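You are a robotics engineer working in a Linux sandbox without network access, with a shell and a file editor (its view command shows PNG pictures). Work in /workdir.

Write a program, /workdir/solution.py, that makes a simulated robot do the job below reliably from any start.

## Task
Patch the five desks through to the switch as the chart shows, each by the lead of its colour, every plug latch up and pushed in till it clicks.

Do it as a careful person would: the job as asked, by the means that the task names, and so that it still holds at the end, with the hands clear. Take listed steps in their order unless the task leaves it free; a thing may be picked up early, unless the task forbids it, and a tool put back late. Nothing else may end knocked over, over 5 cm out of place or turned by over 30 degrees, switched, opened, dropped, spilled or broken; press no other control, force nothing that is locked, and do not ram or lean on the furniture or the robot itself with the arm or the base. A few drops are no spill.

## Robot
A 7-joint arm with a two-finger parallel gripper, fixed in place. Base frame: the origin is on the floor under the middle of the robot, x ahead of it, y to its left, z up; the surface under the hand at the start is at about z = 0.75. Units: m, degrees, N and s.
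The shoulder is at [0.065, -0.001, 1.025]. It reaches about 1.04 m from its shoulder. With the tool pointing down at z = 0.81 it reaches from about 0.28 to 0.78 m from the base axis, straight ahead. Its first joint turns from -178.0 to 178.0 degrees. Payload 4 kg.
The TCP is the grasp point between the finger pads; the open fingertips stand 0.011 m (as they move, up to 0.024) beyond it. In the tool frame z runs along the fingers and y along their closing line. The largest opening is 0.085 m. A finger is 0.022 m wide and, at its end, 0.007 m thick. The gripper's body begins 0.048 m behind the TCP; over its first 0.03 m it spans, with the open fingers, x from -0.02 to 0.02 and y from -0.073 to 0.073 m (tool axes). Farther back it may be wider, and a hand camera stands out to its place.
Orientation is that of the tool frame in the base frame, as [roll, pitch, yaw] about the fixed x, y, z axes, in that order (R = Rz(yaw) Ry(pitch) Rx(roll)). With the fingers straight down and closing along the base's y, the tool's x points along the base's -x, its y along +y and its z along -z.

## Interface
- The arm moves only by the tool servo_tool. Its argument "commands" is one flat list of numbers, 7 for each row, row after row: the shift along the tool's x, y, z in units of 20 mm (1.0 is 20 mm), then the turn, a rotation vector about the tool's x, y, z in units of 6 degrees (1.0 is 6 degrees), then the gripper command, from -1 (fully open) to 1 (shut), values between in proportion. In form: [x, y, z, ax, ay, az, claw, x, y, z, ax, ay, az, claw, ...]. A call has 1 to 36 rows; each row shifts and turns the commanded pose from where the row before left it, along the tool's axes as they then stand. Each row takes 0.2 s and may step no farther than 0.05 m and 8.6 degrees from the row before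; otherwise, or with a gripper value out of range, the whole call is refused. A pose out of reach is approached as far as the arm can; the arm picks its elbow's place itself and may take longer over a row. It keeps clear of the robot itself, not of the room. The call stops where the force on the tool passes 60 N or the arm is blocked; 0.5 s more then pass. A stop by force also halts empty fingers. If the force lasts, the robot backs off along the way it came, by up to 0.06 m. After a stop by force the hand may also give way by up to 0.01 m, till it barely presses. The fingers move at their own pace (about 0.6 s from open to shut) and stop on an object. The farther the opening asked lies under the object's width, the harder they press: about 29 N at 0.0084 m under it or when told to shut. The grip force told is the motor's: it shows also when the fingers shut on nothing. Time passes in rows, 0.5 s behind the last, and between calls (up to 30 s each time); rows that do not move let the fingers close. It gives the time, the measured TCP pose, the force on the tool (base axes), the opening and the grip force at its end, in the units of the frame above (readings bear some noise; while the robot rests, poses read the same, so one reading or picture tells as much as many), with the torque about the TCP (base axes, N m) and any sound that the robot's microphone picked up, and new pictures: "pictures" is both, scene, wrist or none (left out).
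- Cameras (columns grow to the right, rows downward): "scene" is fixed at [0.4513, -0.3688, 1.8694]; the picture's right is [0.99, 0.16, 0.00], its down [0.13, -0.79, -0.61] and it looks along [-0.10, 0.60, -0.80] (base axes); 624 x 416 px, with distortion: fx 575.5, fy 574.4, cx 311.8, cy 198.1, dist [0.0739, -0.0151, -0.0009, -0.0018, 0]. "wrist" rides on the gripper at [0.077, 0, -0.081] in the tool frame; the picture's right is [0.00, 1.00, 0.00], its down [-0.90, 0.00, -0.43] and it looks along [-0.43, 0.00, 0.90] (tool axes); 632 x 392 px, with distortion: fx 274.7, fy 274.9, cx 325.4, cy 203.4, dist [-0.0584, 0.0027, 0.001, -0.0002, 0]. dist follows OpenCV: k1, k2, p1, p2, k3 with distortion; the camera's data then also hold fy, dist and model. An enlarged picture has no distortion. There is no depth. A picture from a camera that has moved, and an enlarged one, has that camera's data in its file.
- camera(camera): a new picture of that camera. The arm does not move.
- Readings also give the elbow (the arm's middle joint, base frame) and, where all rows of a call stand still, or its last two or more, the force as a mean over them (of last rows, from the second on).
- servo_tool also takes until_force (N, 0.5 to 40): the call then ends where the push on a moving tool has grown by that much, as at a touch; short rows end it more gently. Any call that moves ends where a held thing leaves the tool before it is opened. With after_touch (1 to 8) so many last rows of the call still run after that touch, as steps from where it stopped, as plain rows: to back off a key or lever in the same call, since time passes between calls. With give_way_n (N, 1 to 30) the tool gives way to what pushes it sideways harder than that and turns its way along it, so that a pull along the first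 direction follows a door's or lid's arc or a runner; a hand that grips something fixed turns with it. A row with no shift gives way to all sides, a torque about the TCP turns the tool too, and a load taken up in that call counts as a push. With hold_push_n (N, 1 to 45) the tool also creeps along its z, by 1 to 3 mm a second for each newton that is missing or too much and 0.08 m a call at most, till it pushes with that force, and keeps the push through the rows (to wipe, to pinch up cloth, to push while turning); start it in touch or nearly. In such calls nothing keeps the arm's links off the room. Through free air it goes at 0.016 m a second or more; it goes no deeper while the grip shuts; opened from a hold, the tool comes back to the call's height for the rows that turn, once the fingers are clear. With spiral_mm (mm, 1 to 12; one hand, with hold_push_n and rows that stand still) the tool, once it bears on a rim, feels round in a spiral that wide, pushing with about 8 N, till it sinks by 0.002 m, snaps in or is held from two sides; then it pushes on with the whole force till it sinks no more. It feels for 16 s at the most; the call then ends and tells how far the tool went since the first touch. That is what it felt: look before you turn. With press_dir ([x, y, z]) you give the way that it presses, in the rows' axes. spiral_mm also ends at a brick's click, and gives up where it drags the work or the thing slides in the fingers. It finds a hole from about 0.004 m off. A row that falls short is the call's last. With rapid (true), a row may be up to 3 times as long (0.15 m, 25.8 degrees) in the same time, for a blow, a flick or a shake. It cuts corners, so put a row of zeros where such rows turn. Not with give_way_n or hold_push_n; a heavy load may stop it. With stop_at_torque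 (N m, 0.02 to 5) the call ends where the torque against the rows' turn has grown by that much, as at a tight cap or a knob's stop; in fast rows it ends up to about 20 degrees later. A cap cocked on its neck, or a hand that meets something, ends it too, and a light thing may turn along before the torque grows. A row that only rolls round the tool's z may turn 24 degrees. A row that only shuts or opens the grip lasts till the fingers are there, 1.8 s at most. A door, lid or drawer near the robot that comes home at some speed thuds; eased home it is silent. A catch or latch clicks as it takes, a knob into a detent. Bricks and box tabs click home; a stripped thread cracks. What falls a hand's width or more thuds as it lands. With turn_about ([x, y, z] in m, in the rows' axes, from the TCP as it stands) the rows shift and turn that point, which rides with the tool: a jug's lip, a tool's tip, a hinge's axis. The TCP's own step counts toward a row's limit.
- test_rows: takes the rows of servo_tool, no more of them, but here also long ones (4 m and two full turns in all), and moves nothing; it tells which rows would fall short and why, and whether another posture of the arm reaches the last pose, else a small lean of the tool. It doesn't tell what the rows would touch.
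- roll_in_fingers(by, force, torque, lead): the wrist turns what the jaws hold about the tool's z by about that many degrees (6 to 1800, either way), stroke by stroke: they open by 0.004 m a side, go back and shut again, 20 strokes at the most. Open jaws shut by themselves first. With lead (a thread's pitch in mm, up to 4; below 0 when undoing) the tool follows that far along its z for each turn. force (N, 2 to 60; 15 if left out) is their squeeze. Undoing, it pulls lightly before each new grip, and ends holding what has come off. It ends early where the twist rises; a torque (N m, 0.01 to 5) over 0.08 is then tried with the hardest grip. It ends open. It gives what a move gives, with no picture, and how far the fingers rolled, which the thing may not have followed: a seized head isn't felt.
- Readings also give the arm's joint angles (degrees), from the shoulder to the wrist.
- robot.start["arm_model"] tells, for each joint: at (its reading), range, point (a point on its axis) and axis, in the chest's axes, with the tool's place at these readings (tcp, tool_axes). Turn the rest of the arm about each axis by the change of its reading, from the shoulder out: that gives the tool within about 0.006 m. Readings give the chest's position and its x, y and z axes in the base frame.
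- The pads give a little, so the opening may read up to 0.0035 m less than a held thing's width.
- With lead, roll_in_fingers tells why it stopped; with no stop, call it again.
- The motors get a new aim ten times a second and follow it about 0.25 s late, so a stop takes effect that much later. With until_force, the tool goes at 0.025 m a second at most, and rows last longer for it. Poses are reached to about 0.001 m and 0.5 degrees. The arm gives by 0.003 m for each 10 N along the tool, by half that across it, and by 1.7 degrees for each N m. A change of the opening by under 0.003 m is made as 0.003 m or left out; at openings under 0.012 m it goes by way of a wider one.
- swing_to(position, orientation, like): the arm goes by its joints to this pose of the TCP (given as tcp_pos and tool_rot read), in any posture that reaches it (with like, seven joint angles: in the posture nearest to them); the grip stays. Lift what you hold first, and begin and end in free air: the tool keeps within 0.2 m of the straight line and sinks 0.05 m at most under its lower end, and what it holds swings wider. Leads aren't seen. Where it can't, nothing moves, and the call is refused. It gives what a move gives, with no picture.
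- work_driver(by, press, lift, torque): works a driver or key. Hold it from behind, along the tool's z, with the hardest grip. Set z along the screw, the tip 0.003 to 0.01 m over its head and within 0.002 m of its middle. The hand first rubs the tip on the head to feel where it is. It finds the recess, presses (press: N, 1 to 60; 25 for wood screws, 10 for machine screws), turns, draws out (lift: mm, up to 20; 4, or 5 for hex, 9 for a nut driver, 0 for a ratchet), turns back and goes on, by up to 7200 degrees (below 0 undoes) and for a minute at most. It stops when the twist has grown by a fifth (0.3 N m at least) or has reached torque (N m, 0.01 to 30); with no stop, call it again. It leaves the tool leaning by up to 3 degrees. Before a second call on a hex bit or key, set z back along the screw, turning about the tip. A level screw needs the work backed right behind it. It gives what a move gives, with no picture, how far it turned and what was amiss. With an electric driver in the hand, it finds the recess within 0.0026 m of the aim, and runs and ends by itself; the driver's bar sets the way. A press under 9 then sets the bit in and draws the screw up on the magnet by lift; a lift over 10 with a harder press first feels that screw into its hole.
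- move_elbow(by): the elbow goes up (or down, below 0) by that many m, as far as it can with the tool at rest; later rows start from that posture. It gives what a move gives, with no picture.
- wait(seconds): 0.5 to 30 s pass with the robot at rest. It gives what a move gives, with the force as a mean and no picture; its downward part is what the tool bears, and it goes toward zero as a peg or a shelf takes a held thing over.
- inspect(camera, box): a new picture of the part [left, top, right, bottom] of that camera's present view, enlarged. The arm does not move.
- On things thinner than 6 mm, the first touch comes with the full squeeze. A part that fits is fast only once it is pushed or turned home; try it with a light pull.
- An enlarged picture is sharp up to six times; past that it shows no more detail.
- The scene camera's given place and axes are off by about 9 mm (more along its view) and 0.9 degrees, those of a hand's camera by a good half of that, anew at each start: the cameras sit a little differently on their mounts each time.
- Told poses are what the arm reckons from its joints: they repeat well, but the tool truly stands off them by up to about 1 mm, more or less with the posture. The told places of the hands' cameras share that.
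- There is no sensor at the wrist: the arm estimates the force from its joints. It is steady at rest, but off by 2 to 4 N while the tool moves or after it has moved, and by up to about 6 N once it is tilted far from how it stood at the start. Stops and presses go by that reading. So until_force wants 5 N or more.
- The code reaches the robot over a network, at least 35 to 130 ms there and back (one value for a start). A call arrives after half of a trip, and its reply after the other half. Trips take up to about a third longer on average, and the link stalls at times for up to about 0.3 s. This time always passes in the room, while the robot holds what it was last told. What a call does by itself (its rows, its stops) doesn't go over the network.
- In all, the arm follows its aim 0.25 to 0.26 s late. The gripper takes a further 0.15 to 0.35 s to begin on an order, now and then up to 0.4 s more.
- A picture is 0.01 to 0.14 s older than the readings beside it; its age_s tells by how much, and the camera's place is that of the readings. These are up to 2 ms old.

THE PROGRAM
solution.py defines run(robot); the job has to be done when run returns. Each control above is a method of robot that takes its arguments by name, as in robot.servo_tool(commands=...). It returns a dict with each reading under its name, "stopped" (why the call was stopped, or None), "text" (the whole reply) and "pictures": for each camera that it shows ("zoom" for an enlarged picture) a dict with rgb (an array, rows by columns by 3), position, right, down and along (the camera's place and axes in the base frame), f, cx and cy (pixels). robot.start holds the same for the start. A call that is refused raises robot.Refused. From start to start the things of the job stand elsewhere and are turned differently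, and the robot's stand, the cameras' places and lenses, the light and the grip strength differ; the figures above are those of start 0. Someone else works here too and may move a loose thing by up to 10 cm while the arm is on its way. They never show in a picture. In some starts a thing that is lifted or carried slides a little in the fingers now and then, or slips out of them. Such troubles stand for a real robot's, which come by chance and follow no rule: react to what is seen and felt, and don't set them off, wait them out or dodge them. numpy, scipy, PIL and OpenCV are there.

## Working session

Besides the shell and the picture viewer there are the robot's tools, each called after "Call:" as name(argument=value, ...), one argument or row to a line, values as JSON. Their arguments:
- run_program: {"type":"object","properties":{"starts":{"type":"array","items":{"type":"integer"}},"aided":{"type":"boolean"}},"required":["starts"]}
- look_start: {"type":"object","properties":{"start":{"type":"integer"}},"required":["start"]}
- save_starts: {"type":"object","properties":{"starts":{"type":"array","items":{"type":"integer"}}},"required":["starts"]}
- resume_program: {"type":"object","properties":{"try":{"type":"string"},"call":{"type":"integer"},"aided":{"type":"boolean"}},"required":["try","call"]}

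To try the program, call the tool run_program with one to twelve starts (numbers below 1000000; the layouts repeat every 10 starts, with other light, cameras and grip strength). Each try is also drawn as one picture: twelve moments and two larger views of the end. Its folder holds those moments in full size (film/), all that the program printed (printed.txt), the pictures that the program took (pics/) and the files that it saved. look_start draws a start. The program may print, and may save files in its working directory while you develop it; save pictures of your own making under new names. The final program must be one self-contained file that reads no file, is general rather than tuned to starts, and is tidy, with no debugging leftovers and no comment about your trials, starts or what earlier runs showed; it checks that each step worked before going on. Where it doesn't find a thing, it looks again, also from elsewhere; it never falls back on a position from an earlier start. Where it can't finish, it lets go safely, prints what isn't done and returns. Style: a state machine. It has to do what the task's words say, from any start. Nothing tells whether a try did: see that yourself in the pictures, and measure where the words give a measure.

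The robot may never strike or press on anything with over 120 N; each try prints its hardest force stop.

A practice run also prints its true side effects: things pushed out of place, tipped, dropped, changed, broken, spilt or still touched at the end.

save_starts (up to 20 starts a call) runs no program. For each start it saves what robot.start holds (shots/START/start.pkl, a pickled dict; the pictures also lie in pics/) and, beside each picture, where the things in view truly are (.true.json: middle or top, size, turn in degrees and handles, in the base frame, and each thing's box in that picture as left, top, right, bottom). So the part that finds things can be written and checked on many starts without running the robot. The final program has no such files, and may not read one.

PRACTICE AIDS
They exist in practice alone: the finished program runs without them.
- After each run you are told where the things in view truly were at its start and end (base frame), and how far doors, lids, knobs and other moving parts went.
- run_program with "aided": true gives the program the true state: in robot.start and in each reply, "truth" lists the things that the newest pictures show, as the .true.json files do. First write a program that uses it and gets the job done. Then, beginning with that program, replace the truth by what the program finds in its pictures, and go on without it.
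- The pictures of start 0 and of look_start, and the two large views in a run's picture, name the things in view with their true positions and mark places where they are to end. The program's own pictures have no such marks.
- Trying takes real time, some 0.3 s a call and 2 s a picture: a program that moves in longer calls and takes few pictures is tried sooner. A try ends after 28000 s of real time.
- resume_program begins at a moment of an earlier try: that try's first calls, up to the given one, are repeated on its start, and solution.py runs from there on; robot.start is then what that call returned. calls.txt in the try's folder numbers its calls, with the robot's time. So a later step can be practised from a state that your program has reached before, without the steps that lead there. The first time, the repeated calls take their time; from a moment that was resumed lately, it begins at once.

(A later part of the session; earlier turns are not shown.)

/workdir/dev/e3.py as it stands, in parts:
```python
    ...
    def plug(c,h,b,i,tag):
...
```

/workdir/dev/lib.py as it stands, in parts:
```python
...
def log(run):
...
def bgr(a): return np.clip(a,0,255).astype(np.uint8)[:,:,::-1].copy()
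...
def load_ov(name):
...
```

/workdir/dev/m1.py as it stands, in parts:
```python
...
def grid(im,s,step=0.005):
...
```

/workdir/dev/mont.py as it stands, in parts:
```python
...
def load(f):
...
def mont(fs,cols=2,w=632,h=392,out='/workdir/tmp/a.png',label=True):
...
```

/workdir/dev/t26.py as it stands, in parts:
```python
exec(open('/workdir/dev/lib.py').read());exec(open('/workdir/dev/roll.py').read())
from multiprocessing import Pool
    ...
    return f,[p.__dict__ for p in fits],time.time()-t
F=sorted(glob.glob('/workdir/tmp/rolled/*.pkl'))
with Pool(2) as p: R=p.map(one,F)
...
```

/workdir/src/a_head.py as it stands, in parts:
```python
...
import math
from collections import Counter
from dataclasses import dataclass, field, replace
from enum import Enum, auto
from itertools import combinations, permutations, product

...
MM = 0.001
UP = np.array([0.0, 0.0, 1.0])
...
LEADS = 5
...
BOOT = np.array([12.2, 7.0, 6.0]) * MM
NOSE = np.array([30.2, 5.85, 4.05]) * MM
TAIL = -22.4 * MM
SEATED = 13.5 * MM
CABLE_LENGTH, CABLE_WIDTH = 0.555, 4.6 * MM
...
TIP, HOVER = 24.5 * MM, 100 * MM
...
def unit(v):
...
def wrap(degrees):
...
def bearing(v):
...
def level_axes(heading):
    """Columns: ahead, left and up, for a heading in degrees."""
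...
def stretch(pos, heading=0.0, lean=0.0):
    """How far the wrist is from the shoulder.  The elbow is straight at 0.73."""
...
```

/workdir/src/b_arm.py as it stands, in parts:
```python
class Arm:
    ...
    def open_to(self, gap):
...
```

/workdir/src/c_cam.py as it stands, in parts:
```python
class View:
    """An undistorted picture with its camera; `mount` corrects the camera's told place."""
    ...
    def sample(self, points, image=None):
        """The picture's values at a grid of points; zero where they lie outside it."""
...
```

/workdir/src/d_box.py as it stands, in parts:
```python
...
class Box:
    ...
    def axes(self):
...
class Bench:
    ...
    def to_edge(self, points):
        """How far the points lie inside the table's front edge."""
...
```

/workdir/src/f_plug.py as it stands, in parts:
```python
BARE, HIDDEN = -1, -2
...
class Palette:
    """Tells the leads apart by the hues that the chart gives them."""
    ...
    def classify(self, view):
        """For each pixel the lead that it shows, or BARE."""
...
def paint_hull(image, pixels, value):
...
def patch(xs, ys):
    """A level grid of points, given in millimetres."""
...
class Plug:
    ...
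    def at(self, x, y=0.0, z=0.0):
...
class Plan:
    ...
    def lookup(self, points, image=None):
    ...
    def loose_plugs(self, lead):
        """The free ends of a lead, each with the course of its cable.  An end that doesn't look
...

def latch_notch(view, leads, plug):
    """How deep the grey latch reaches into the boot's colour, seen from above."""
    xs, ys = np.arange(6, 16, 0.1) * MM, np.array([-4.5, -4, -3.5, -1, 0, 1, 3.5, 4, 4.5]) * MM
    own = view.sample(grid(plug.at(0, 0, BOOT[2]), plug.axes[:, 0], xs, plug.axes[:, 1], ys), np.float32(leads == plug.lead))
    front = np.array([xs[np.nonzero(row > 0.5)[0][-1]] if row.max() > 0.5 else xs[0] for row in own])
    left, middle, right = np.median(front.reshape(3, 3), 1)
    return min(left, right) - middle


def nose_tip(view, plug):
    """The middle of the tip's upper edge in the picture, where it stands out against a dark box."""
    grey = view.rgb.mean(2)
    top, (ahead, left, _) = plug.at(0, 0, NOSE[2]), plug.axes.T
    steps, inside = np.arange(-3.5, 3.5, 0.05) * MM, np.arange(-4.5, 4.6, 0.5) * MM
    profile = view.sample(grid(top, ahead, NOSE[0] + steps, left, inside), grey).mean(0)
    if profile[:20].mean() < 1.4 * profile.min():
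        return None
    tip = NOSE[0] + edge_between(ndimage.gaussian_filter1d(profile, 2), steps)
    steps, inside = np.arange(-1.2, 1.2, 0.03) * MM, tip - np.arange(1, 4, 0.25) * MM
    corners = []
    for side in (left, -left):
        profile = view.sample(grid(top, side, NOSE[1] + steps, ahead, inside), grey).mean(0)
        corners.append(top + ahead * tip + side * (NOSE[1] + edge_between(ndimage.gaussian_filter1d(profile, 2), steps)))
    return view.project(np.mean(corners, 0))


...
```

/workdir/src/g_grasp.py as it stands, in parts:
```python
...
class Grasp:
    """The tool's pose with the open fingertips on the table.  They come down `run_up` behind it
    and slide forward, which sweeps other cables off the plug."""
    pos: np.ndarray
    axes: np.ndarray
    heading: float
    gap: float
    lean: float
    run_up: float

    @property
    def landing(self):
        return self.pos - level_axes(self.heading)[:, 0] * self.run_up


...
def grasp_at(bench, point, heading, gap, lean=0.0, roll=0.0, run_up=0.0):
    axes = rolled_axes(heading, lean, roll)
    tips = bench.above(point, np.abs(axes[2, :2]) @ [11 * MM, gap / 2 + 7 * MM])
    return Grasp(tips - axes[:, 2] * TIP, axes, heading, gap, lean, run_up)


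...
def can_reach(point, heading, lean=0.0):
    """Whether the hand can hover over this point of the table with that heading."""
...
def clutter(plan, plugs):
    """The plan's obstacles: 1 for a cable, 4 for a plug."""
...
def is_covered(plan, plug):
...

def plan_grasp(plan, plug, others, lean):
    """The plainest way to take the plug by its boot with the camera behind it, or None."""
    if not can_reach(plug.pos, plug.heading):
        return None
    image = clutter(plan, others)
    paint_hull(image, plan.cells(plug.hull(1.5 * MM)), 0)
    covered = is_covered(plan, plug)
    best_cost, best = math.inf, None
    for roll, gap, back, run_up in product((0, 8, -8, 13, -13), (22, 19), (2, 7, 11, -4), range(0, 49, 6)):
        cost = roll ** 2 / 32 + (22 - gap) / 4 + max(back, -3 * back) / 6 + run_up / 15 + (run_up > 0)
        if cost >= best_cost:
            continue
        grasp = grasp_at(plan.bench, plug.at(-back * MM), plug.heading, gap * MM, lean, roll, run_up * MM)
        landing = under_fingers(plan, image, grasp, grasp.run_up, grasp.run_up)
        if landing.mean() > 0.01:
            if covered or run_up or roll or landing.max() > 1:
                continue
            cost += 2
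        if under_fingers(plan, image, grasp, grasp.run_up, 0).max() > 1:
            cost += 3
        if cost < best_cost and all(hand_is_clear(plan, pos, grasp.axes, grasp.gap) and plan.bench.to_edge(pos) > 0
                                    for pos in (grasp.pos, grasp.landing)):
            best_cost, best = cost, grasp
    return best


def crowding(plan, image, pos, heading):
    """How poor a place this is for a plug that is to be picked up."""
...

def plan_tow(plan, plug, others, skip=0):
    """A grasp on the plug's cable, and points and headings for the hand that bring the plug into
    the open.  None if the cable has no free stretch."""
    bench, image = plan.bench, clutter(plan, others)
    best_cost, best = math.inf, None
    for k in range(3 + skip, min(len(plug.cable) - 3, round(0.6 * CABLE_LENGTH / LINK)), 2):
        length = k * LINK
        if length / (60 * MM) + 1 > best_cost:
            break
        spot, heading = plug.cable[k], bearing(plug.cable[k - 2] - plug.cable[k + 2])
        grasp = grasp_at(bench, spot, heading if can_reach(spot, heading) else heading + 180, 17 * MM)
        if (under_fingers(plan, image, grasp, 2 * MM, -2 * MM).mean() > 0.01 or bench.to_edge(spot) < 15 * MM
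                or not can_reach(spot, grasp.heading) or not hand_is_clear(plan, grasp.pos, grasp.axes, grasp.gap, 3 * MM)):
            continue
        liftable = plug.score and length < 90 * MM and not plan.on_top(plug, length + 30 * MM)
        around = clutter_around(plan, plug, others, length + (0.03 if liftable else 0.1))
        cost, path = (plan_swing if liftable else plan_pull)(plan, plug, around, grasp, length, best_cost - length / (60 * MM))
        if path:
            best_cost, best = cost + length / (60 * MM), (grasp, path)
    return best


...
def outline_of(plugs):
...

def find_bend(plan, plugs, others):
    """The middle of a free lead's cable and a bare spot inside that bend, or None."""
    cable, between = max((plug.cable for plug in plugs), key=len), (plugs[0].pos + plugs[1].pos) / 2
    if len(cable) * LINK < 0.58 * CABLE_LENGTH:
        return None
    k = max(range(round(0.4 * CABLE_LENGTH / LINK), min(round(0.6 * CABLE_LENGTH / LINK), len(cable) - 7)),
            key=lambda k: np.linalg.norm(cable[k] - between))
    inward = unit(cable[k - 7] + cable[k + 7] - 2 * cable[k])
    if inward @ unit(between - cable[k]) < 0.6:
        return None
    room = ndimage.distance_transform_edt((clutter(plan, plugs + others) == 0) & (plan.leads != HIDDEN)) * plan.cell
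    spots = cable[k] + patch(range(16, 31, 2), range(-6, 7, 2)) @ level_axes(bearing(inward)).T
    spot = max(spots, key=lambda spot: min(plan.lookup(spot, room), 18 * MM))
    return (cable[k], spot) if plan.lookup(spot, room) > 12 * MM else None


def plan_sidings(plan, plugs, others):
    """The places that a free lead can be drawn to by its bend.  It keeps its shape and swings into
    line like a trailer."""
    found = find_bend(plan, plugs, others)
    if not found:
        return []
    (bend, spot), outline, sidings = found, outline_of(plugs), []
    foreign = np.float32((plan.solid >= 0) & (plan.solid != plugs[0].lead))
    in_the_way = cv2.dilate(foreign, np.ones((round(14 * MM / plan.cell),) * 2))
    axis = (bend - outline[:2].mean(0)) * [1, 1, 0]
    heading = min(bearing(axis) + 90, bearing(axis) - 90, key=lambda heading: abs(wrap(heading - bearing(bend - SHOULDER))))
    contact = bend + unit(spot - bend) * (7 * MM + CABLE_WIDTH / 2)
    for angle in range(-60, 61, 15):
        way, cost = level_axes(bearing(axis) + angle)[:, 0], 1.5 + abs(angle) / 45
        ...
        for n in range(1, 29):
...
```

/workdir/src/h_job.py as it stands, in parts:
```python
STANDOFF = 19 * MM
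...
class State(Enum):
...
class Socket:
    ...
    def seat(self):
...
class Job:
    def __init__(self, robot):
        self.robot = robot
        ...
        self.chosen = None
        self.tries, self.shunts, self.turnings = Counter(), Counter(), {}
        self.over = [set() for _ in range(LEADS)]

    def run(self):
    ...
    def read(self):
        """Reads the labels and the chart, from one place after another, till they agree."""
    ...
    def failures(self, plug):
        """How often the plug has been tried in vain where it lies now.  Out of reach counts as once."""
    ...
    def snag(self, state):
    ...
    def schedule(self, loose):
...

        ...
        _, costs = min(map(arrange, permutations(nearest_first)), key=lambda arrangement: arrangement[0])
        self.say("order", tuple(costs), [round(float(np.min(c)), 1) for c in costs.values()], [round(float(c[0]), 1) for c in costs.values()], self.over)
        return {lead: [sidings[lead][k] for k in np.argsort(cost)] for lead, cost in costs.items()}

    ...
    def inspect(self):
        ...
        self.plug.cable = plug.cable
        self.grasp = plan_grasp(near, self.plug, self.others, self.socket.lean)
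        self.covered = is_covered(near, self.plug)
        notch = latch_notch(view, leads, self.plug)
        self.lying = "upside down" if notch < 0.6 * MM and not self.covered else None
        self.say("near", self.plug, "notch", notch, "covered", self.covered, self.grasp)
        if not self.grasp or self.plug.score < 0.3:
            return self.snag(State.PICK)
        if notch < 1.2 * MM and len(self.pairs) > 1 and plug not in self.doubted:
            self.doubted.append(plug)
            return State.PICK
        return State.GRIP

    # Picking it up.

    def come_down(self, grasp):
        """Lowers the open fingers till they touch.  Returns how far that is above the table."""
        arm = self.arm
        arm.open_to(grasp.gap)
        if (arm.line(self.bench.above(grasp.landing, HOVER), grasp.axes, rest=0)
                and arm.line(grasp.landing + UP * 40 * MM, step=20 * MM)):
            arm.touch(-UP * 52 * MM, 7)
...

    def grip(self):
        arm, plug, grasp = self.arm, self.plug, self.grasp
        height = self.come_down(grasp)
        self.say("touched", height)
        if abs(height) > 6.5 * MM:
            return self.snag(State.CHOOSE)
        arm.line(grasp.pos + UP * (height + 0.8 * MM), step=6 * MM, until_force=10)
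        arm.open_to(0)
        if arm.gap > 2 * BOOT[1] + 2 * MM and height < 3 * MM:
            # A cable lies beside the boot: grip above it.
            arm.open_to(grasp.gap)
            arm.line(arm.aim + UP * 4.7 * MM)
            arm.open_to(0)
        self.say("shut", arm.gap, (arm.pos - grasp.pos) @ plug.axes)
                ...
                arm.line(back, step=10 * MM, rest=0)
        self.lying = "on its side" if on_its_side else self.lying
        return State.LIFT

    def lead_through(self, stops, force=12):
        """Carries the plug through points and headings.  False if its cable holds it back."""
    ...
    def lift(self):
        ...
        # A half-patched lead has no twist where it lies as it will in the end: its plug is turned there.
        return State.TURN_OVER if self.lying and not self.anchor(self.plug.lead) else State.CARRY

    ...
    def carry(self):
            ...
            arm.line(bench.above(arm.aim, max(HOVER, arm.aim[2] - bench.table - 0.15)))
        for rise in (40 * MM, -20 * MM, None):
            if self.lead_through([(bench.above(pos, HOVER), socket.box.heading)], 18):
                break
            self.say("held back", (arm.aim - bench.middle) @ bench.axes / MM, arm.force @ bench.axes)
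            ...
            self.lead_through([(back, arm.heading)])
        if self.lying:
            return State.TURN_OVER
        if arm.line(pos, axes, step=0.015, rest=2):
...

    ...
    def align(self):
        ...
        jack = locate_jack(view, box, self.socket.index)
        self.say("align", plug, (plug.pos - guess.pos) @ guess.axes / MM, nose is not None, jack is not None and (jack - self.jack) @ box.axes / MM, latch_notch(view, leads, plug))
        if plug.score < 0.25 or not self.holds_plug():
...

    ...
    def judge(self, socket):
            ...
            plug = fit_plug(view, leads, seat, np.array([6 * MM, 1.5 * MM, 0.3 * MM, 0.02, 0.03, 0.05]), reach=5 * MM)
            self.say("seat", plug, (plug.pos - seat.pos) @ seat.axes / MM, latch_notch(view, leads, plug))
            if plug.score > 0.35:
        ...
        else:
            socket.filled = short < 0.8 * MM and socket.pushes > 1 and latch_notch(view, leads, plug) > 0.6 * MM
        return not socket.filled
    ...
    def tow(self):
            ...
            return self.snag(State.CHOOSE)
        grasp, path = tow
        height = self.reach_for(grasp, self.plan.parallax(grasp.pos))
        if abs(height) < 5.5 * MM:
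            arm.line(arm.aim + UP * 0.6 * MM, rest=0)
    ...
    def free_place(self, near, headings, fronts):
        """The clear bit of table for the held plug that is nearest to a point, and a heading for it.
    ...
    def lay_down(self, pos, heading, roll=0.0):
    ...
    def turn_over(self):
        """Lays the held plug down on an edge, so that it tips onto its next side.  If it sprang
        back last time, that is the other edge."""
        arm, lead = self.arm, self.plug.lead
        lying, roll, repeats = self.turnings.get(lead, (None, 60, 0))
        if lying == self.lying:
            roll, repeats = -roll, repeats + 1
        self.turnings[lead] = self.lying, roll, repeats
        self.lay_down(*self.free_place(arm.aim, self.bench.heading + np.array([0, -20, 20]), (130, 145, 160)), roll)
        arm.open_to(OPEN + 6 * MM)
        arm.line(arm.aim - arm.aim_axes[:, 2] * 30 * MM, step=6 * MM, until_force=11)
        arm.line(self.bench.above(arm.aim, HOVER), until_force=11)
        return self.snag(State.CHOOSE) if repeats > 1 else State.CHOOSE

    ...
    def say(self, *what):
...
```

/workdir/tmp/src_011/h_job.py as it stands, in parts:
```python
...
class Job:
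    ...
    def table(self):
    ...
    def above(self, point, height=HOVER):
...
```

```bash
cd /workdir && python3 - <<'E'
import re
def sub(path,old,new,count=1):
    s=open(path).read();assert s.count(old)>=1,(path,old);open(path,'w').write(s.replace(old,new,count))
sub('src/a_head.py','TAIL = -22.4 * MM\n','LATCH = np.array([10.2, 2.1, 7.1]) * MM\nTAIL = -22.4 * MM\n')
s=open('src/f_plug.py').read()
a=s.index('def latch_notch');b=s.index('def nose_tip')
s=s[:a]+'''def latch_roll(view, leads, plug):
    """How far the plug is rolled to its right, told by where the grey latch bites into the boot's
    colour.  None if it doesn't, as when the plug is on its side or upside down."""
    cell = 0.1 * MM
    xs, ys = np.arange(20, 170) * cell, np.arange(-110, 111) * cell
    points = grid(plug.at(0, 0, BOOT[2]), plug.axes[:, 0], xs, -plug.axes[:, 1], ys)
    own, bare = (np.uint8(view.sample(points, np.float32(leads == lead)) > 0.5) for lead in (plug.lead, BARE))
    parts, count = ndimage.label(cv2.morphologyEx(own, cv2.MORPH_CLOSE, np.ones((17, 1))))
    if not count:
        return None
    boot, hull = parts == np.bincount(parts[parts > 0]).argmax(), np.zeros_like(own)
    paint_hull(hull, np.argwhere(boot)[:, ::-1], 1)
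    front = xs > xs[boot.any(0)].max() - 4.5 * MM
    bite = cv2.morphologyEx(hull & bare & ~boot & front, cv2.MORPH_OPEN, np.ones((10, 5)))
    if not bite.any():
        return None
    across = ys[np.nonzero(bite)[0]] - ys[boot.any(1)].mean()
    side = np.sign(across.mean())
    inner = np.clip(np.percentile(side * across, 3) / np.hypot(*LATCH[1:]), -1, 1)
    return side * max(math.degrees(math.asin(inner) + math.atan2(*LATCH[1:])), 0)


def latch_side(view, plug):
    """1 if the latch rather shows as a thin line on the plug's right, -1 if on its left."""
    def line_on(side):
        line = np.linspace([11, -7 * side, 0], [20, -5.5 * side, 0], 30) * MM
        seen = view.sample(plug.pos + (line + patch([0], np.arange(-2.4, 2.5, 0.2))[:, None]) @ plug.axes.T, shades)
        a, b = (np.median(seen[4:-4] - flank, 1) for flank in (seen[:-8], seen[8:]))
        return np.maximum(np.minimum(a, b), np.minimum(-a, -b)).max()

    shades = np.log(view.rgb + 15)
    return max(1, -1, key=line_on)


'''+s[b:]
open('src/f_plug.py','w').write(s)
E
cat > dev/t27.py <<'E'
exec(open('/workdir/dev/lib.py').read())
ims=[];last=None;good=[]
for f in sorted(glob.glob('/workdir/tmp/rolled/*.pkl')):
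    o=pickle.load(open(f,'rb'));v=View(o['pic'],o['m']);leads=Palette(*o['pal']).classify(v)
    p=Plug(o['lead'],o['pos'],level_axes(o['h']));roll=latch_roll(v,leads,p);side=latch_side(v,p)
    a,s,n=o['name'].split(':');key=(a,s,o['lead'],side if roll is None else round(roll/15))
    if o['notch']>0.0013: good.append(999 if roll is None else roll)
    if key==last or roll is not None and abs(roll)<=12 and (o['notch']>0.0009 or o['cov']): continue
    last=key
    A=level_axes(o['h']);g=grid(o['pos']+UP*0.003,-A[:,1],np.arange(-0.014,0.014,0.00025),-A[:,0],np.arange(-0.032,0.008,0.00025))
    im=bgr(v.sample(g)*1.2);cv2.putText(im,f"{len(ims)}: "+(f"{roll:.0f}" if roll is not None else "LR"[side>0])+' c'*o['cov'],(2,150),0,0.55,(255,255,255),2)
    ims.append(im)
print(len(ims),np.percentile(good,[0,5,50,95,100]));mont(ims[:96],16,100,143)
E
python3 dev/t27.py
```

```text
94 [-11.44  -4.89   1.21   3.    14.93]
```

View /workdir/tmp/a.png

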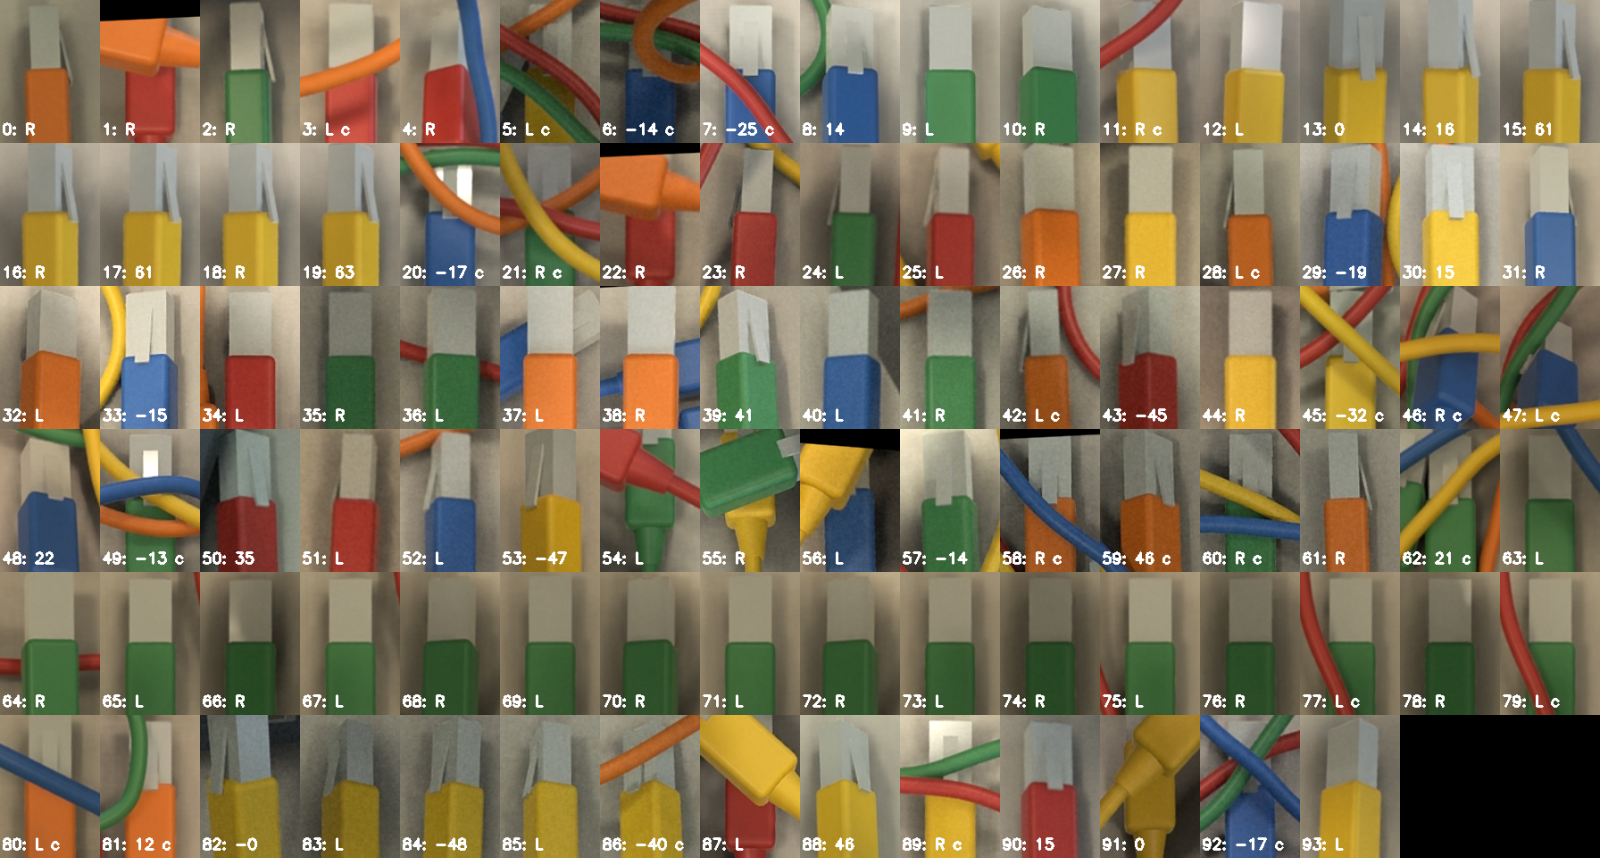

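```bash
cd /workdir && sed -e 's/^    ims.append(im)/    ims.append(im)\n    if len(ims)-1 in(13,14,16,82,83): X.extend([im,bgr(np.dstack([v.sample(g,np.float32(leads==p.lead))*255]*3))])/' -e 's/^ims=\[\];/X=[];ims=[];/' -e 's/mont(ims\[:96\],16,100,143)/mont(X,10,140,200)/' dev/t27.py > tmp/t.py && python3 tmp/t.py
```

```text
94 [-11.44  -4.89   1.21   3.    14.93]
```

View /workdir/tmp/a.png

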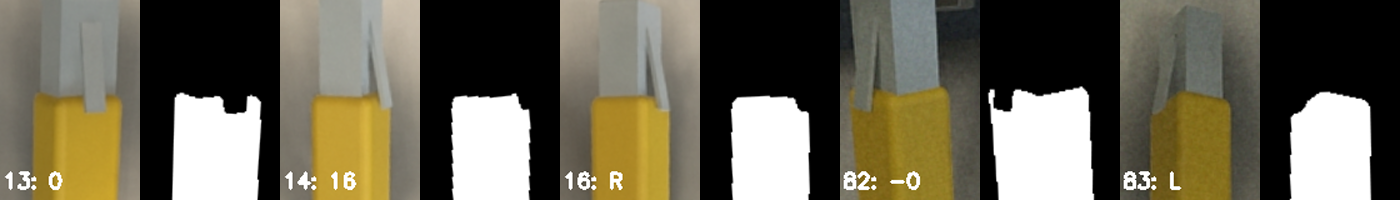

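```bash
cd /workdir && python3 - <<'E'
s=open('src/f_plug.py').read()
a=s.index('    cell = 0.1 * MM\n    xs, ys = np.arange(20, 170)');b=s.index('def latch_side')
s=s[:a]+'''    xs, ys = np.arange(4, 17, 0.1) * MM, np.arange(-11, 11, 0.1) * MM
    points = grid(plug.at(0, 0, BOOT[2]), plug.axes[:, 0], xs, -plug.axes[:, 1], ys)
    own, any_lead = (view.sample(points, np.float32(chosen)) > 0.5 for chosen in (leads == plug.lead, leads >= 0))
    front = (own * xs).max(1)
    hidden = (any_lead & ~own & (np.abs(xs - front[:, None]) < 2 * MM)).any(1)
    clear = ndimage.binary_erosion(front > 0, iterations=14) & ndimage.binary_erosion((front > 8 * MM) & ~hidden, iterations=5)
    steps = np.where(clear, np.roll(front, 4) - np.roll(front, -4), 0)
    k = np.abs(ndimage.uniform_filter1d(steps, 7)).argmax()
    if abs(steps[k]) < 1.05 * MM:
        return None
    across = np.clip((ys[k] - ys[front > 0].mean()) / np.hypot(*LATCH[1:]), -1, 1)
    return math.degrees(math.asin(across) + math.copysign(math.atan2(*LATCH[1:]), steps[k]))


'''+s[b:]
open('src/f_plug.py','w').write(s)
E
python3 dev/t27.py
```

```text
101 [-11.44  -5.05  -0.     2.03  31.5 ]
```

View /workdir/tmp/a.png

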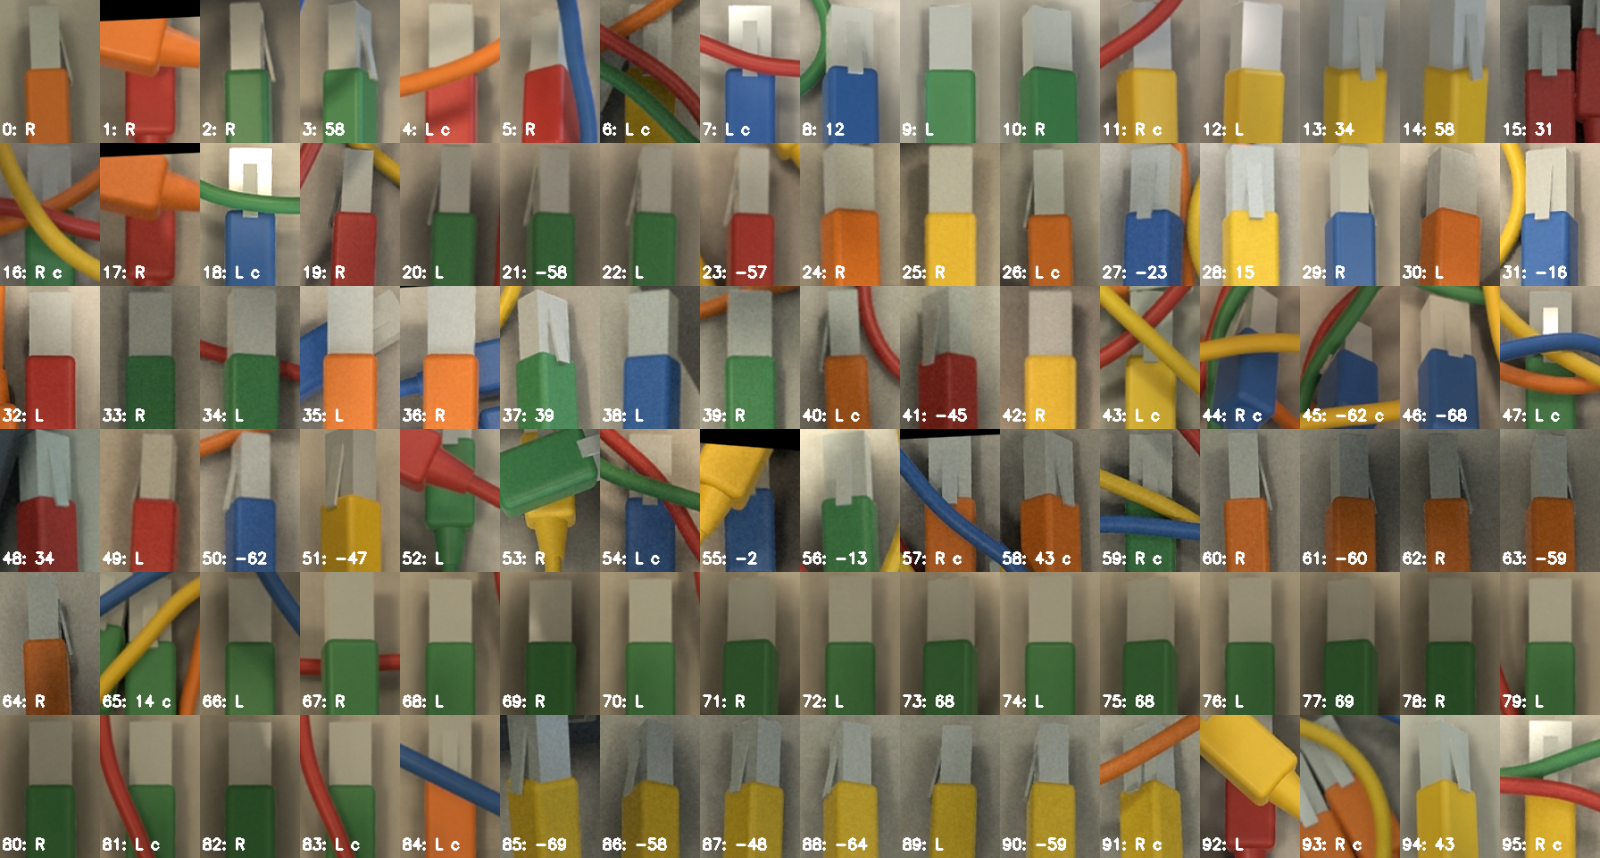

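```bash
cd /workdir && python3 - <<'E'
s=open('src/f_plug.py').read()
a=s.index('    xs, ys = np.arange(4, 17, 0.1) * MM');b=s.index('def latch_side')
s=s[:a]+'''    cell = 0.1 * MM
    xs, ys = np.arange(20, 170) * cell, np.arange(-110, 111) * cell
    points = grid(plug.at(0, 0, BOOT[2]), plug.axes[:, 0], xs, -plug.axes[:, 1], ys)
    own, bare = (np.uint8(view.sample(points, np.float32(leads == lead)) > 0.5) for lead in (plug.lead, BARE))
    parts, count = ndimage.label(own)
    if not count:
        return None
    boot, hull = parts == np.bincount(parts[parts > 0]).argmax(), np.zeros_like(own)
    paint_hull(hull, np.argwhere(boot)[:, ::-1], 1)
    depths = ndimage.grey_opening((hull & bare)[:, xs > xs[boot.any(0)].max() - 5 * MM].sum(1) * cell, 10)
    if depths.max() < 0.55 * MM:
        return None
    across = ys[depths > 0.55 * depths.max()] - ys[boot.any(1)].mean()
    side = math.copysign(1, across.mean())
    inner = np.clip(min(side * across) / np.hypot(*LATCH[1:]), -1, 1)
    return side * max(math.degrees(math.asin(inner) + math.atan2(*LATCH[1:])), 0)


'''+s[b:]
open('src/f_plug.py','w').write(s)
E
sed -i 's/side if roll is None else round(roll\/15))/None if roll is None else round(roll\/15))/' dev/t27.py; python3 dev/t27.py
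```

```text
74 [-12.22  -5.28   0.     2.41  14.15]
```

View /workdir/tmp/a.png

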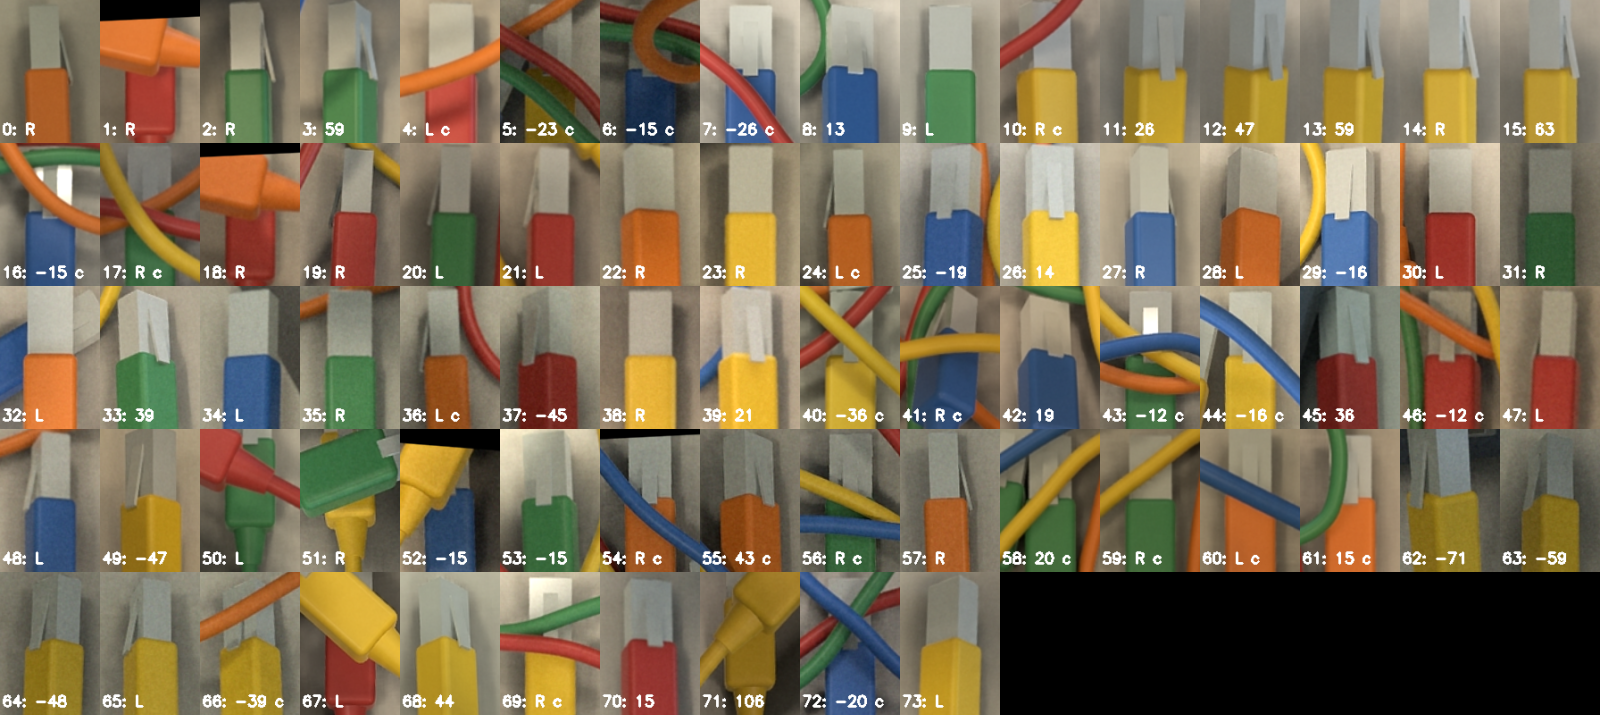

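```bash
cd /workdir && cat > dev/sub.py <<'E'
def sub(path,old,new):
    path='/workdir/'+path;s=open(path).read();assert s.count(old)==1,(path,s.count(old),old);open(path,'w').write(s.replace(old,new))
E
python3 - <<'E'
exec(open('dev/sub.py').read())
G='src/g_grasp.py';J='src/h_job.py'
sub(G,'''    and slide forward, which sweeps other cables off the plug."""''','''    and slide forward, which sweeps other cables off the plug.  Rolled, they also slide in from the side."""''')
sub(G,'''    lean: float
    run_up: float
''','''    lean: float
    roll: float
    run_up: float
''')
sub(G,'''self.pos - level_axes(self.heading)[:, 0] * self.run_up''','''self.pos - level_axes(self.heading) @ [self.run_up, (self.roll - np.clip(self.roll, -15, 15)) / 6 * MM, 0]''')
sub(G,'axes, heading, gap, lean, run_up)','axes, heading, gap, lean, roll, run_up)')
sub(G,'''def plan_grasp(plan, plug, others, lean):
    """The plainest way to take the plug by its boot with the camera behind it, or None."""''','''def plan_grasp(plan, plug, others, lean, tilt):
    """The plainest way to take the plug by its boot, with the camera behind it and the hand rolled
    by about `tilt`, or None."""''')
sub(G,'gap * MM, lean, roll, run_up * MM)','gap * MM, lean, tilt + roll, run_up * MM)')
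sub(G,'''        if cost >= best_cost:
            continue
        grasp = grasp_at(plan.bench, plug.at''','''        if cost >= best_cost or abs(tilt + roll) > 55:
            continue
        grasp = grasp_at(plan.bench, plug.at''')
sub(G,'''def plan_tow(plan, plug, others, skip=0):
    """A grasp on the plug's cable, and points and headings for the hand that bring the plug into
    the open.  None if the cable has no free stretch."""''','''def plan_tow(plan, plug, others, vain):
    """A grasp on the plug's cable, away from the spots where that was in vain, and points and
    headings for the hand that bring the plug into the open.  None if the cable has no free stretch."""''')
sub(G,'range(3 + skip, min','range(3, min')
sub(G,'''        cost, path = (plan_swing if liftable else plan_pull)(plan, plug, around, grasp, length, best_cost - length / (60 * MM))
        if path:
            best_cost, best = cost + length / (60 * MM), (grasp, path)''','''        effort = length / (60 * MM) + 4 * sum(np.linalg.norm((old - spot)[:2]) < 35 * MM for old in vain)
        cost, path = (plan_swing if liftable else plan_pull)(plan, plug, around, grasp, length, best_cost - effort)
        if path:
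            best_cost, best = cost + effort, (grasp, path)''')
sub(G,'''def find_bend(plan, plugs, others):
    """The middle of a free lead's cable and a bare spot inside that bend, or None."""
''','''def find_bend(plugs):
    """The middle of a free lead's cable and the way into that bend, or None if the lead isn't folded."""
''')
sub(G,'''    if inward @ unit(between - cable[k]) < 0.6:
        return None
    room = ndimage.distance_transform_edt((clutter(plan, plugs + others) == 0) & (plan.leads != HIDDEN)) * plan.cell
    spots = cable[k] + patch(range(16, 31, 2), range(-6, 7, 2)) @ level_axes(bearing(inward)).T
    spot = max(spots, key=lambda spot: min(plan.lookup(spot, room), 18 * MM))
    return (cable[k], spot) if plan.lookup(spot, room) > 12 * MM else None
''','''    return (cable[k], inward) if inward @ unit(between - cable[k]) > 0.6 else None


def follow_twin(plug, twin, bend, stops):
    """Where the twin comes to lie, and its heading, when the plug is carried through these points
    and headings.  The bend trails the plug and pushes the twin ahead, as a trailer is backed."""
    poses = np.array([(*pos[:2], plug.heading + wrap(heading - plug.heading)) for pos, heading in [(plug.pos, plug.heading), *stops]])
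    x, y, headings = np.linspace(poses[:-1], poses[1:], 20, axis=1).reshape(-1, 3).T
    hitches = np.column_stack([x - 70 * MM * np.cos(np.radians(headings)), y - 70 * MM * np.sin(np.radians(headings))])
    bend, pos = bend[:2], twin.pos[:2]
    pulled, pushed = np.linalg.norm(hitches[0] - bend) + 30 * MM, np.linalg.norm(pos - bend)
    for hitch in hitches:
        drag = unit(hitch - bend) * max(np.linalg.norm(hitch - bend) - pulled, 0)
        bend = bend + drag
        pos = bend + unit(pos - 0.3 * drag - bend) * pushed
    return np.append(pos, twin.pos[2]), bearing(pos - bend)


def plan_detour(plan, plug, others, goal):
    """A point and heading to carry a free lead's plug through, if its twin would else be pushed
    against a box, over the table's edge or into other leads."""
    def cost(detour):
        pos, heading = follow_twin(plug, twin, bend, [*detour, goal])
        doubt = level_axes(heading)[:, 1] * 0.2 * np.linalg.norm(pos - twin.pos)
        way = np.array([plug.pos, *(point for point, _ in detour), goal[0]])[:, :2]
        return (np.mean([crowding(plan, image, pos + side * doubt, heading) for side in (-1, 0, 1)])
                + 0.7 * len(detour) + np.linalg.norm(np.diff(way, axis=0), axis=1).sum() / 0.1)

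    bench, twin = plan.bench, next((other for other in others if other.lead == plug.lead), None)
    found = twin and find_bend([plug, twin])
    if not found:
        return []
    bend, detours = found[0], [[]]
    image = np.where(plan.leads == plug.lead, 0, clutter(plan, [other for other in others if other is not twin]))
    for turn, drag in product(range(-32, 33, 4), range(60, 301, 40)):
        point = bench.above(bend + level_axes(turn) @ (plug.pos - bend + unit(plug.pos - bend) * drag * MM), HOVER)
        if 0 < bench.to_edge(point) < bench.depth - 25 * MM and can_reach(point, plug.heading + turn):
            detours.append([(point, plug.heading + turn)])
    return min(detours, key=cost)
''')
sub(G,'''    found = find_bend(plan, plugs, others)
    if not found:
        return []
    (bend, spot), outline, sidings = found, outline_of(plugs), []
''','''    found = find_bend(plugs)
    if not found:
        return []
    (bend, inward), outline, sidings = found, outline_of(plugs), []
    room = ndimage.distance_transform_edt((clutter(plan, plugs + others) == 0) & (plan.leads != HIDDEN)) * plan.cell
    spots = bend + patch(range(16, 31, 2), range(-6, 7, 2)) @ level_axes(bearing(inward)).T
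    spot = max(spots, key=lambda spot: min(plan.lookup(spot, room), 18 * MM))
    if plan.lookup(spot, room) <= 12 * MM:
        return []
''')

sub(J,'''        self.grasp = plan_grasp(near, self.plug, self.others, self.socket.lean)
        self.covered = is_covered(near, self.plug)
        notch = latch_notch(view, leads, self.plug)
        self.lying = "upside down" if notch < 0.6 * MM and not self.covered else None
        self.say("near", self.plug, "notch", notch, "covered", self.covered, self.grasp)
        if not self.grasp or self.plug.score < 0.3:
            return self.snag(State.PICK)
        if notch < 1.2 * MM and len(self.pairs) > 1 and plug not in self.doubted:
''','''        self.covered = is_covered(near, self.plug)
        self.roll = latch_roll(view, leads, self.plug)
        if self.roll is None:
            self.roll = latch_side(view, self.plug) * (10 if self.covered else 120)
        # The fingers square a plug that is a little askew.  Across its corners they jam, and try again rolled farther.
        tilt = 0 if self.covered or abs(self.roll) > 90 else np.clip(abs(self.roll) - 12, 0, 45)
        grasps = (plan_grasp(near, self.plug, self.others, self.socket.lean, math.copysign(tilt + more, self.roll)) for more in (0, 20))
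        self.grasps = list(takewhile(bool, grasps))
        self.say("near", self.plug, "notch", self.roll * MM, "covered", self.covered, self.grasps[0] if self.grasps else None)
        if not self.grasps or self.plug.score < 0.3:
            return self.snag(State.PICK)
        if abs(self.roll) > 55 and len(self.pairs) > 1 and plug not in self.doubted:
''')
sub('src/a_head.py','permutations, product','permutations, product, takewhile')
sub(J,'''        arm, plug, grasp = self.arm, self.plug, self.grasp
        height = self.come_down(grasp)
''','''        self.grasp = self.grasps.pop(0)
        arm, plug, grasp = self.arm, self.plug, self.grasp
        height = self.come_down(grasp)
''')
sub(J,'''        arm.line(grasp.pos + UP * (height + 0.8 * MM), step=6 * MM, until_force=10)
        arm.open_to(0)
        if arm.gap > 2 * BOOT[1] + 2 * MM and height < 3 * MM:
''','''        arm.line(grasp.pos + UP * (height + 0.8 * MM), step=6 * MM, until_force=10)
        if abs(grasp.roll) > 15:
            # The lower finger rises as it shuts: let it bear on the table.
            arm.line(arm.aim - UP * (0.8 + abs(grasp.roll) / 25) * MM)
        arm.open_to(0)
        if arm.gap > 2 * BOOT[1] + 2 * MM and height < 3 * MM and abs(grasp.roll) <= 15:
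''')
sub(J,'''            arm.open_to(grasp.gap)
            return self.snag(State.CHOOSE)
        local =''','''            jammed = arm.gap > 2 * BOOT[1]
            arm.open_to(grasp.gap)
            return State.GRIP if jammed and self.grasps else self.snag(State.CHOOSE)
        local =''')
sub(J,'''        self.lying = "on its side" if on_its_side else self.lying
''','''        self.askew = min((90, -90) if on_its_side else (0, 180), key=lambda askew: abs(wrap(grasp.roll + askew - self.roll)))
''')
sub(J,'State.TURN_OVER if self.lying and not','State.TURN_OVER if self.askew and not')
sub(J,'''        if self.lying:
            return State.TURN_OVER''','''        if self.askew:
            return State.TURN_OVER''')
sub(J,'''        for rise in (40 * MM, -20 * MM, None):
            if self.lead_through([(bench.above(pos, HOVER), socket.box.heading)], 18):
''','''        goal = bench.above(pos, HOVER), socket.box.heading
        self.say("detour", *[x for p, h in plan_detour(self.plan, self.plug, self.others, goal) for x in ((p - bench.middle) @ bench.axes / MM, round(h - bench.heading))])
        self.lead_through(plan_detour(self.plan, self.plug, self.others, goal))
        for rise in (40 * MM, -20 * MM, None):
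            if self.lead_through([goal], 18):
''')
sub(J,'jack is not None and (jack - self.jack) @ box.axes / MM, latch_notch(view, leads, plug))','jack is not None and (jack - self.jack) @ box.axes / MM, 0.0)')
sub(J,'(plug.pos - seat.pos) @ seat.axes / MM, latch_notch(view, leads, plug))','(plug.pos - seat.pos) @ seat.axes / MM, 0.0 if latch_roll(view, leads, plug) is None else 0.002)')
sub(J,'latch_notch(view, leads, plug) > 0.6 * MM','latch_roll(view, leads, plug) is not None')
sub(J,'''        """Lays the held plug down on an edge, so that it tips onto its next side.  If it sprang
        back last time, that is the other edge."""
        arm, lead = self.arm, self.plug.lead
        lying, roll, repeats = self.turnings.get(lead, (None, 60, 0))
        if lying == self.lying:
            roll, repeats = -roll, repeats + 1
        self.turnings[lead] = self.lying, roll, repeats
        self.lay_down(*self.free_place(arm.aim, self.bench.heading + np.array([0, -20, 20]), (130, 145, 160)), roll)
''','''        """Lays the held plug down on an edge, so that it tips toward latch up.  Upside down, it is
        rolled against the last time."""
        arm, rolls = self.arm, self.turnings[self.plug.lead]
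        rolls.append(-math.copysign(60, rolls[-1] if rolls and self.askew == 180 else self.askew))
        self.say("turn", self.askew, rolls)
        self.lay_down(*self.free_place(arm.aim, self.bench.heading + np.array([0, -20, 20]), (130, 145, 160)), rolls[-1])
''')
sub(J,'return self.snag(State.CHOOSE) if repeats > 1 else State.CHOOSE','return State.CHOOSE if len(rolls) % 4 else self.snag(State.CHOOSE)')
sub(J,'''        self.tries, self.shunts, self.turnings = Counter(), Counter(), {}
        self.over = [set() for _ in range(LEADS)]
''','''        self.tries, self.shunts = Counter(), Counter()
        self.over, self.turnings, self.tows = defaultdict(set), defaultdict(list), defaultdict(list)
''')
sub(J,', self.over)\n        return {lead: [sid',', list(self.over.items()))\n        return {lead: [sid')
sub('src/a_head.py','import Counter','import Counter, defaultdict')
sub(J,'''        arm = self.arm
        tow = plan_tow(self.plan, self.plug, self.others, skip=self.failures(self.plug) // 2 * 3)
''','''        arm, earlier = self.arm, self.tows[self.plug.lead]
        tow = plan_tow(self.plan, self.plug, self.others, [spot for pos, spot in earlier if np.linalg.norm(pos - self.plug.pos) < 25 * MM])
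''')
sub(J,'''        grasp, path = tow
''','''        grasp, path = tow
        earlier.append((self.plug.pos, grasp.pos))
''')
E
grep -n "lying\|latch_notch" src/*.py; cat > dev/t28.py <<'E'
exec(open('/workdir/dev/lib.py').read())
for r in pickle.load(open('/workdir/tmp/twin.pkl','rb')):
    if not r['name'].startswith(sys.argv[1]): continue
    pl,socks,T,vs=load_ov(r['name']);p,t=[Plug(**x) for x in r['ps']];seat=Plug(**r['seat']);b=pl.bench
    others=[t]+[q for l in {s.lead for s in socks if not s.filled}-{p.lead} for q in pl.loose_plugs(l)]
    goal=b.above(seat.at(-STANDOFF-SEATED),HOVER),seat.heading;t0=time.time();d=plan_detour(pl,p,others,goal);t0=time.time()-t0
    L=lambda p:'(%4.0f,%4.0f)'%tuple(((p-r['mid'])@r['A'])[:2]/MM);f=find_bend([p,t])
    if not f: print(r['name'][9:],'no bend');continue
    if d or np.linalg.norm(r['twin']-t.pos)>0.1: print(r['name'][9:],p.lead,L(p.pos),'true',L(r['twin']),'direct',L(follow_twin(p,t,f[0],[goal])[0]),*(('via',L(d[0][0]),round(d[0][1]-p.heading),'->',L(follow_twin(p,t,f[0],d+[goal])[0])) if d else ()))
print(t0)
E
python3 dev/t28.py 024
```

```text
100_137 3 (-138, 166) true (-159,  40) direct (-157,  72)
100_192 2 ( -54, 212) true ( -86, 100) direct ( -99, 134)
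100_247 0 ( -88,-302) true ( -44, -88) direct ( -24,-104) via ( -38,-169) 4 -> ( -56, -81)
100_444 1 (-264,-262) true (-323, -99) direct (-419,-156) via ( -32, -20) -32 -> (-400,-201)
101_039 3 (-106, 136) true (-202, 116) direct (-193, 132) via (-253,  51) -16 -> (-223,  76)
101_217 1 (-122,-136) true (-185, -81) direct (-178, -10) via (-289,  26) 24 -> (-152,  18)
101_275 4 (-204, 212) true (-340,  84) direct (-330,  85) via (-312,  98) -12 -> (-304,  42)
102_123 2 ( -68, 134) true (-108, 113) direct (-108, 116) via ( -48,  33) -4 -> ( -93,  48)
102_150 3 (-200, 150) true ( -22, -39) direct (-216,-151)
102_271 0 ( -84,-308) true ( -27, -90) direct (  31,-160) via ( -38,-216) 4 -> (  17,-132)
102_331 1 (-190,-234) true (-335, -12) direct (-282, -40)
103_067 4 (-220,  44) true (-232, -82) direct (-244, -63)
103_180 2 ( -36, 282) true ( -65, 165) direct ( -34, 187) via ( -38, 172) -8 -> ( -49, 176)
103_266 3 (-238, 182) true (-289,  43) direct (-290,  57)
103_352 1 (-174,-264) true (-346, -75) direct (-255, -34)
104_135 2 ( -66, 224) true (-113,  99) direct (-115, 136)
104_190 0 ( -56,-238) true (-135,-123) direct (-130, -57)
104_267 1 (-194,-244) true (-282, -58) direct (-225,  13)
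104_324 4 (-224, 198) true (-324,  30) direct (-323,  14) via (-313, -27) -16 -> (-271, -36)
105_078 1 (-194, -86) true (-207,  56) direct (-199,  37)
105_137 2 ( -62, 256) true ( -26,  92) direct ( 174,  91)
105_275 0 ( -52,-238) true ( -61, -50) direct ( -91, -60)
105_329 4 (-210, 172) true (-319,  29) direct (-315,  15) via (-302, -94) -16 -> (-272, -67)
106_183 2 ( -52, 264) true ( -88, 121) direct ( -78, 126) via ( -29, 167) 0 -> ( -91, 123)
106_237 0 ( -48,-242) true ( -76, -52) direct ( -69, -59) via ( -53,-140) 4 -> ( -85, -57)
106_295 4 (-184, 240) true (-328,  90) direct (-429, 225) via ( -30,  86) 20 -> (-404, 261)
106_412 1 (-206,-240) true (-353,-116) direct (-364, -95) via (-317,-164) 16 -> (-332, -44)
107_144 2 ( -60, 190) true (  14,   4) direct ( 151, -77) via ( -48,-111) 4 -> (  84,-181)
107_223 0 ( -70,-304) true ( -26, -98) direct (   3,-120) via ( -27,-122) 8 -> ( -31, -88)
107_305 1 (-216,-142) true (-297,  -8) direct (-296,  -9)
107_385 4 (-216, 222) true (-349,  88) direct (-351,  69) via (-314,  54) -12 -> (-314,  14)
108_080 3 (-134,  64) true (-174,  89) direct (-174,  90) via (-264, -25) -12 -> (-234,  -2)
108_214 0 ( -50,-284) true ( -30, -96) direct ( -16, -96) via ( -35, -98) 8 -> ( -50, -76)
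108_361 1 (-206,-132) true (-275, -28) direct (-272,  -5)
108_431 no bend
109_080 1 (-222, -66) true (-229,  76) direct (-243,  55)
109_214 2 ( -54, 300) true ( -29, 178) direct ( -24, 185) via ( -44, 191) -8 -> ( -35, 173)
109_295 0 ( -52,-278) true ( -38,-122) direct ( -41, -84) via ( -72,  33) 12 -> ( -79, -12)
109_372 4 (-278, 238) true (-335, 102) direct (-416, 105) via (-313, 142) -4 -> (-400,  60)
111_054 3 (-106, 138) true (-206, 114) direct (-193, 132) via (-252, 100) -20 -> (-199, 110)
111_186 0 (-208,-148) true (-117,-275) direct ( -62,-226) via ( -81, -99) -16 -> (   6,-207)
111_258 1 ( -60,-278) true (-134,-106) direct ( -59, -30) via ( -52,-130) 8 -> ( -86, -22)
111_315 4 (-194, 214) true (-342,  98) direct (-341,  93) via (-310,  57) -12 -> (-317,  41)
112_098 2 ( -66, 136) true (-106, 114) direct (-106, 116) via ( -46,  35) -4 -> ( -91,  48)
112_124 3 (-200, 152) true ( -22, -36) direct (-211,-152) via (-277,  84) -4 -> (-137,-170)
112_240 1 (-168,-102) true (-214, -79) direct (-244, -22) via ( -52, -63) -20 -> (-250, -30)
112_266 0 ( -50,-280) true (-107,-185) direct ( -33, -77) via ( -26,-114) 16 -> ( -50, -62)
0.04957842826843262
```

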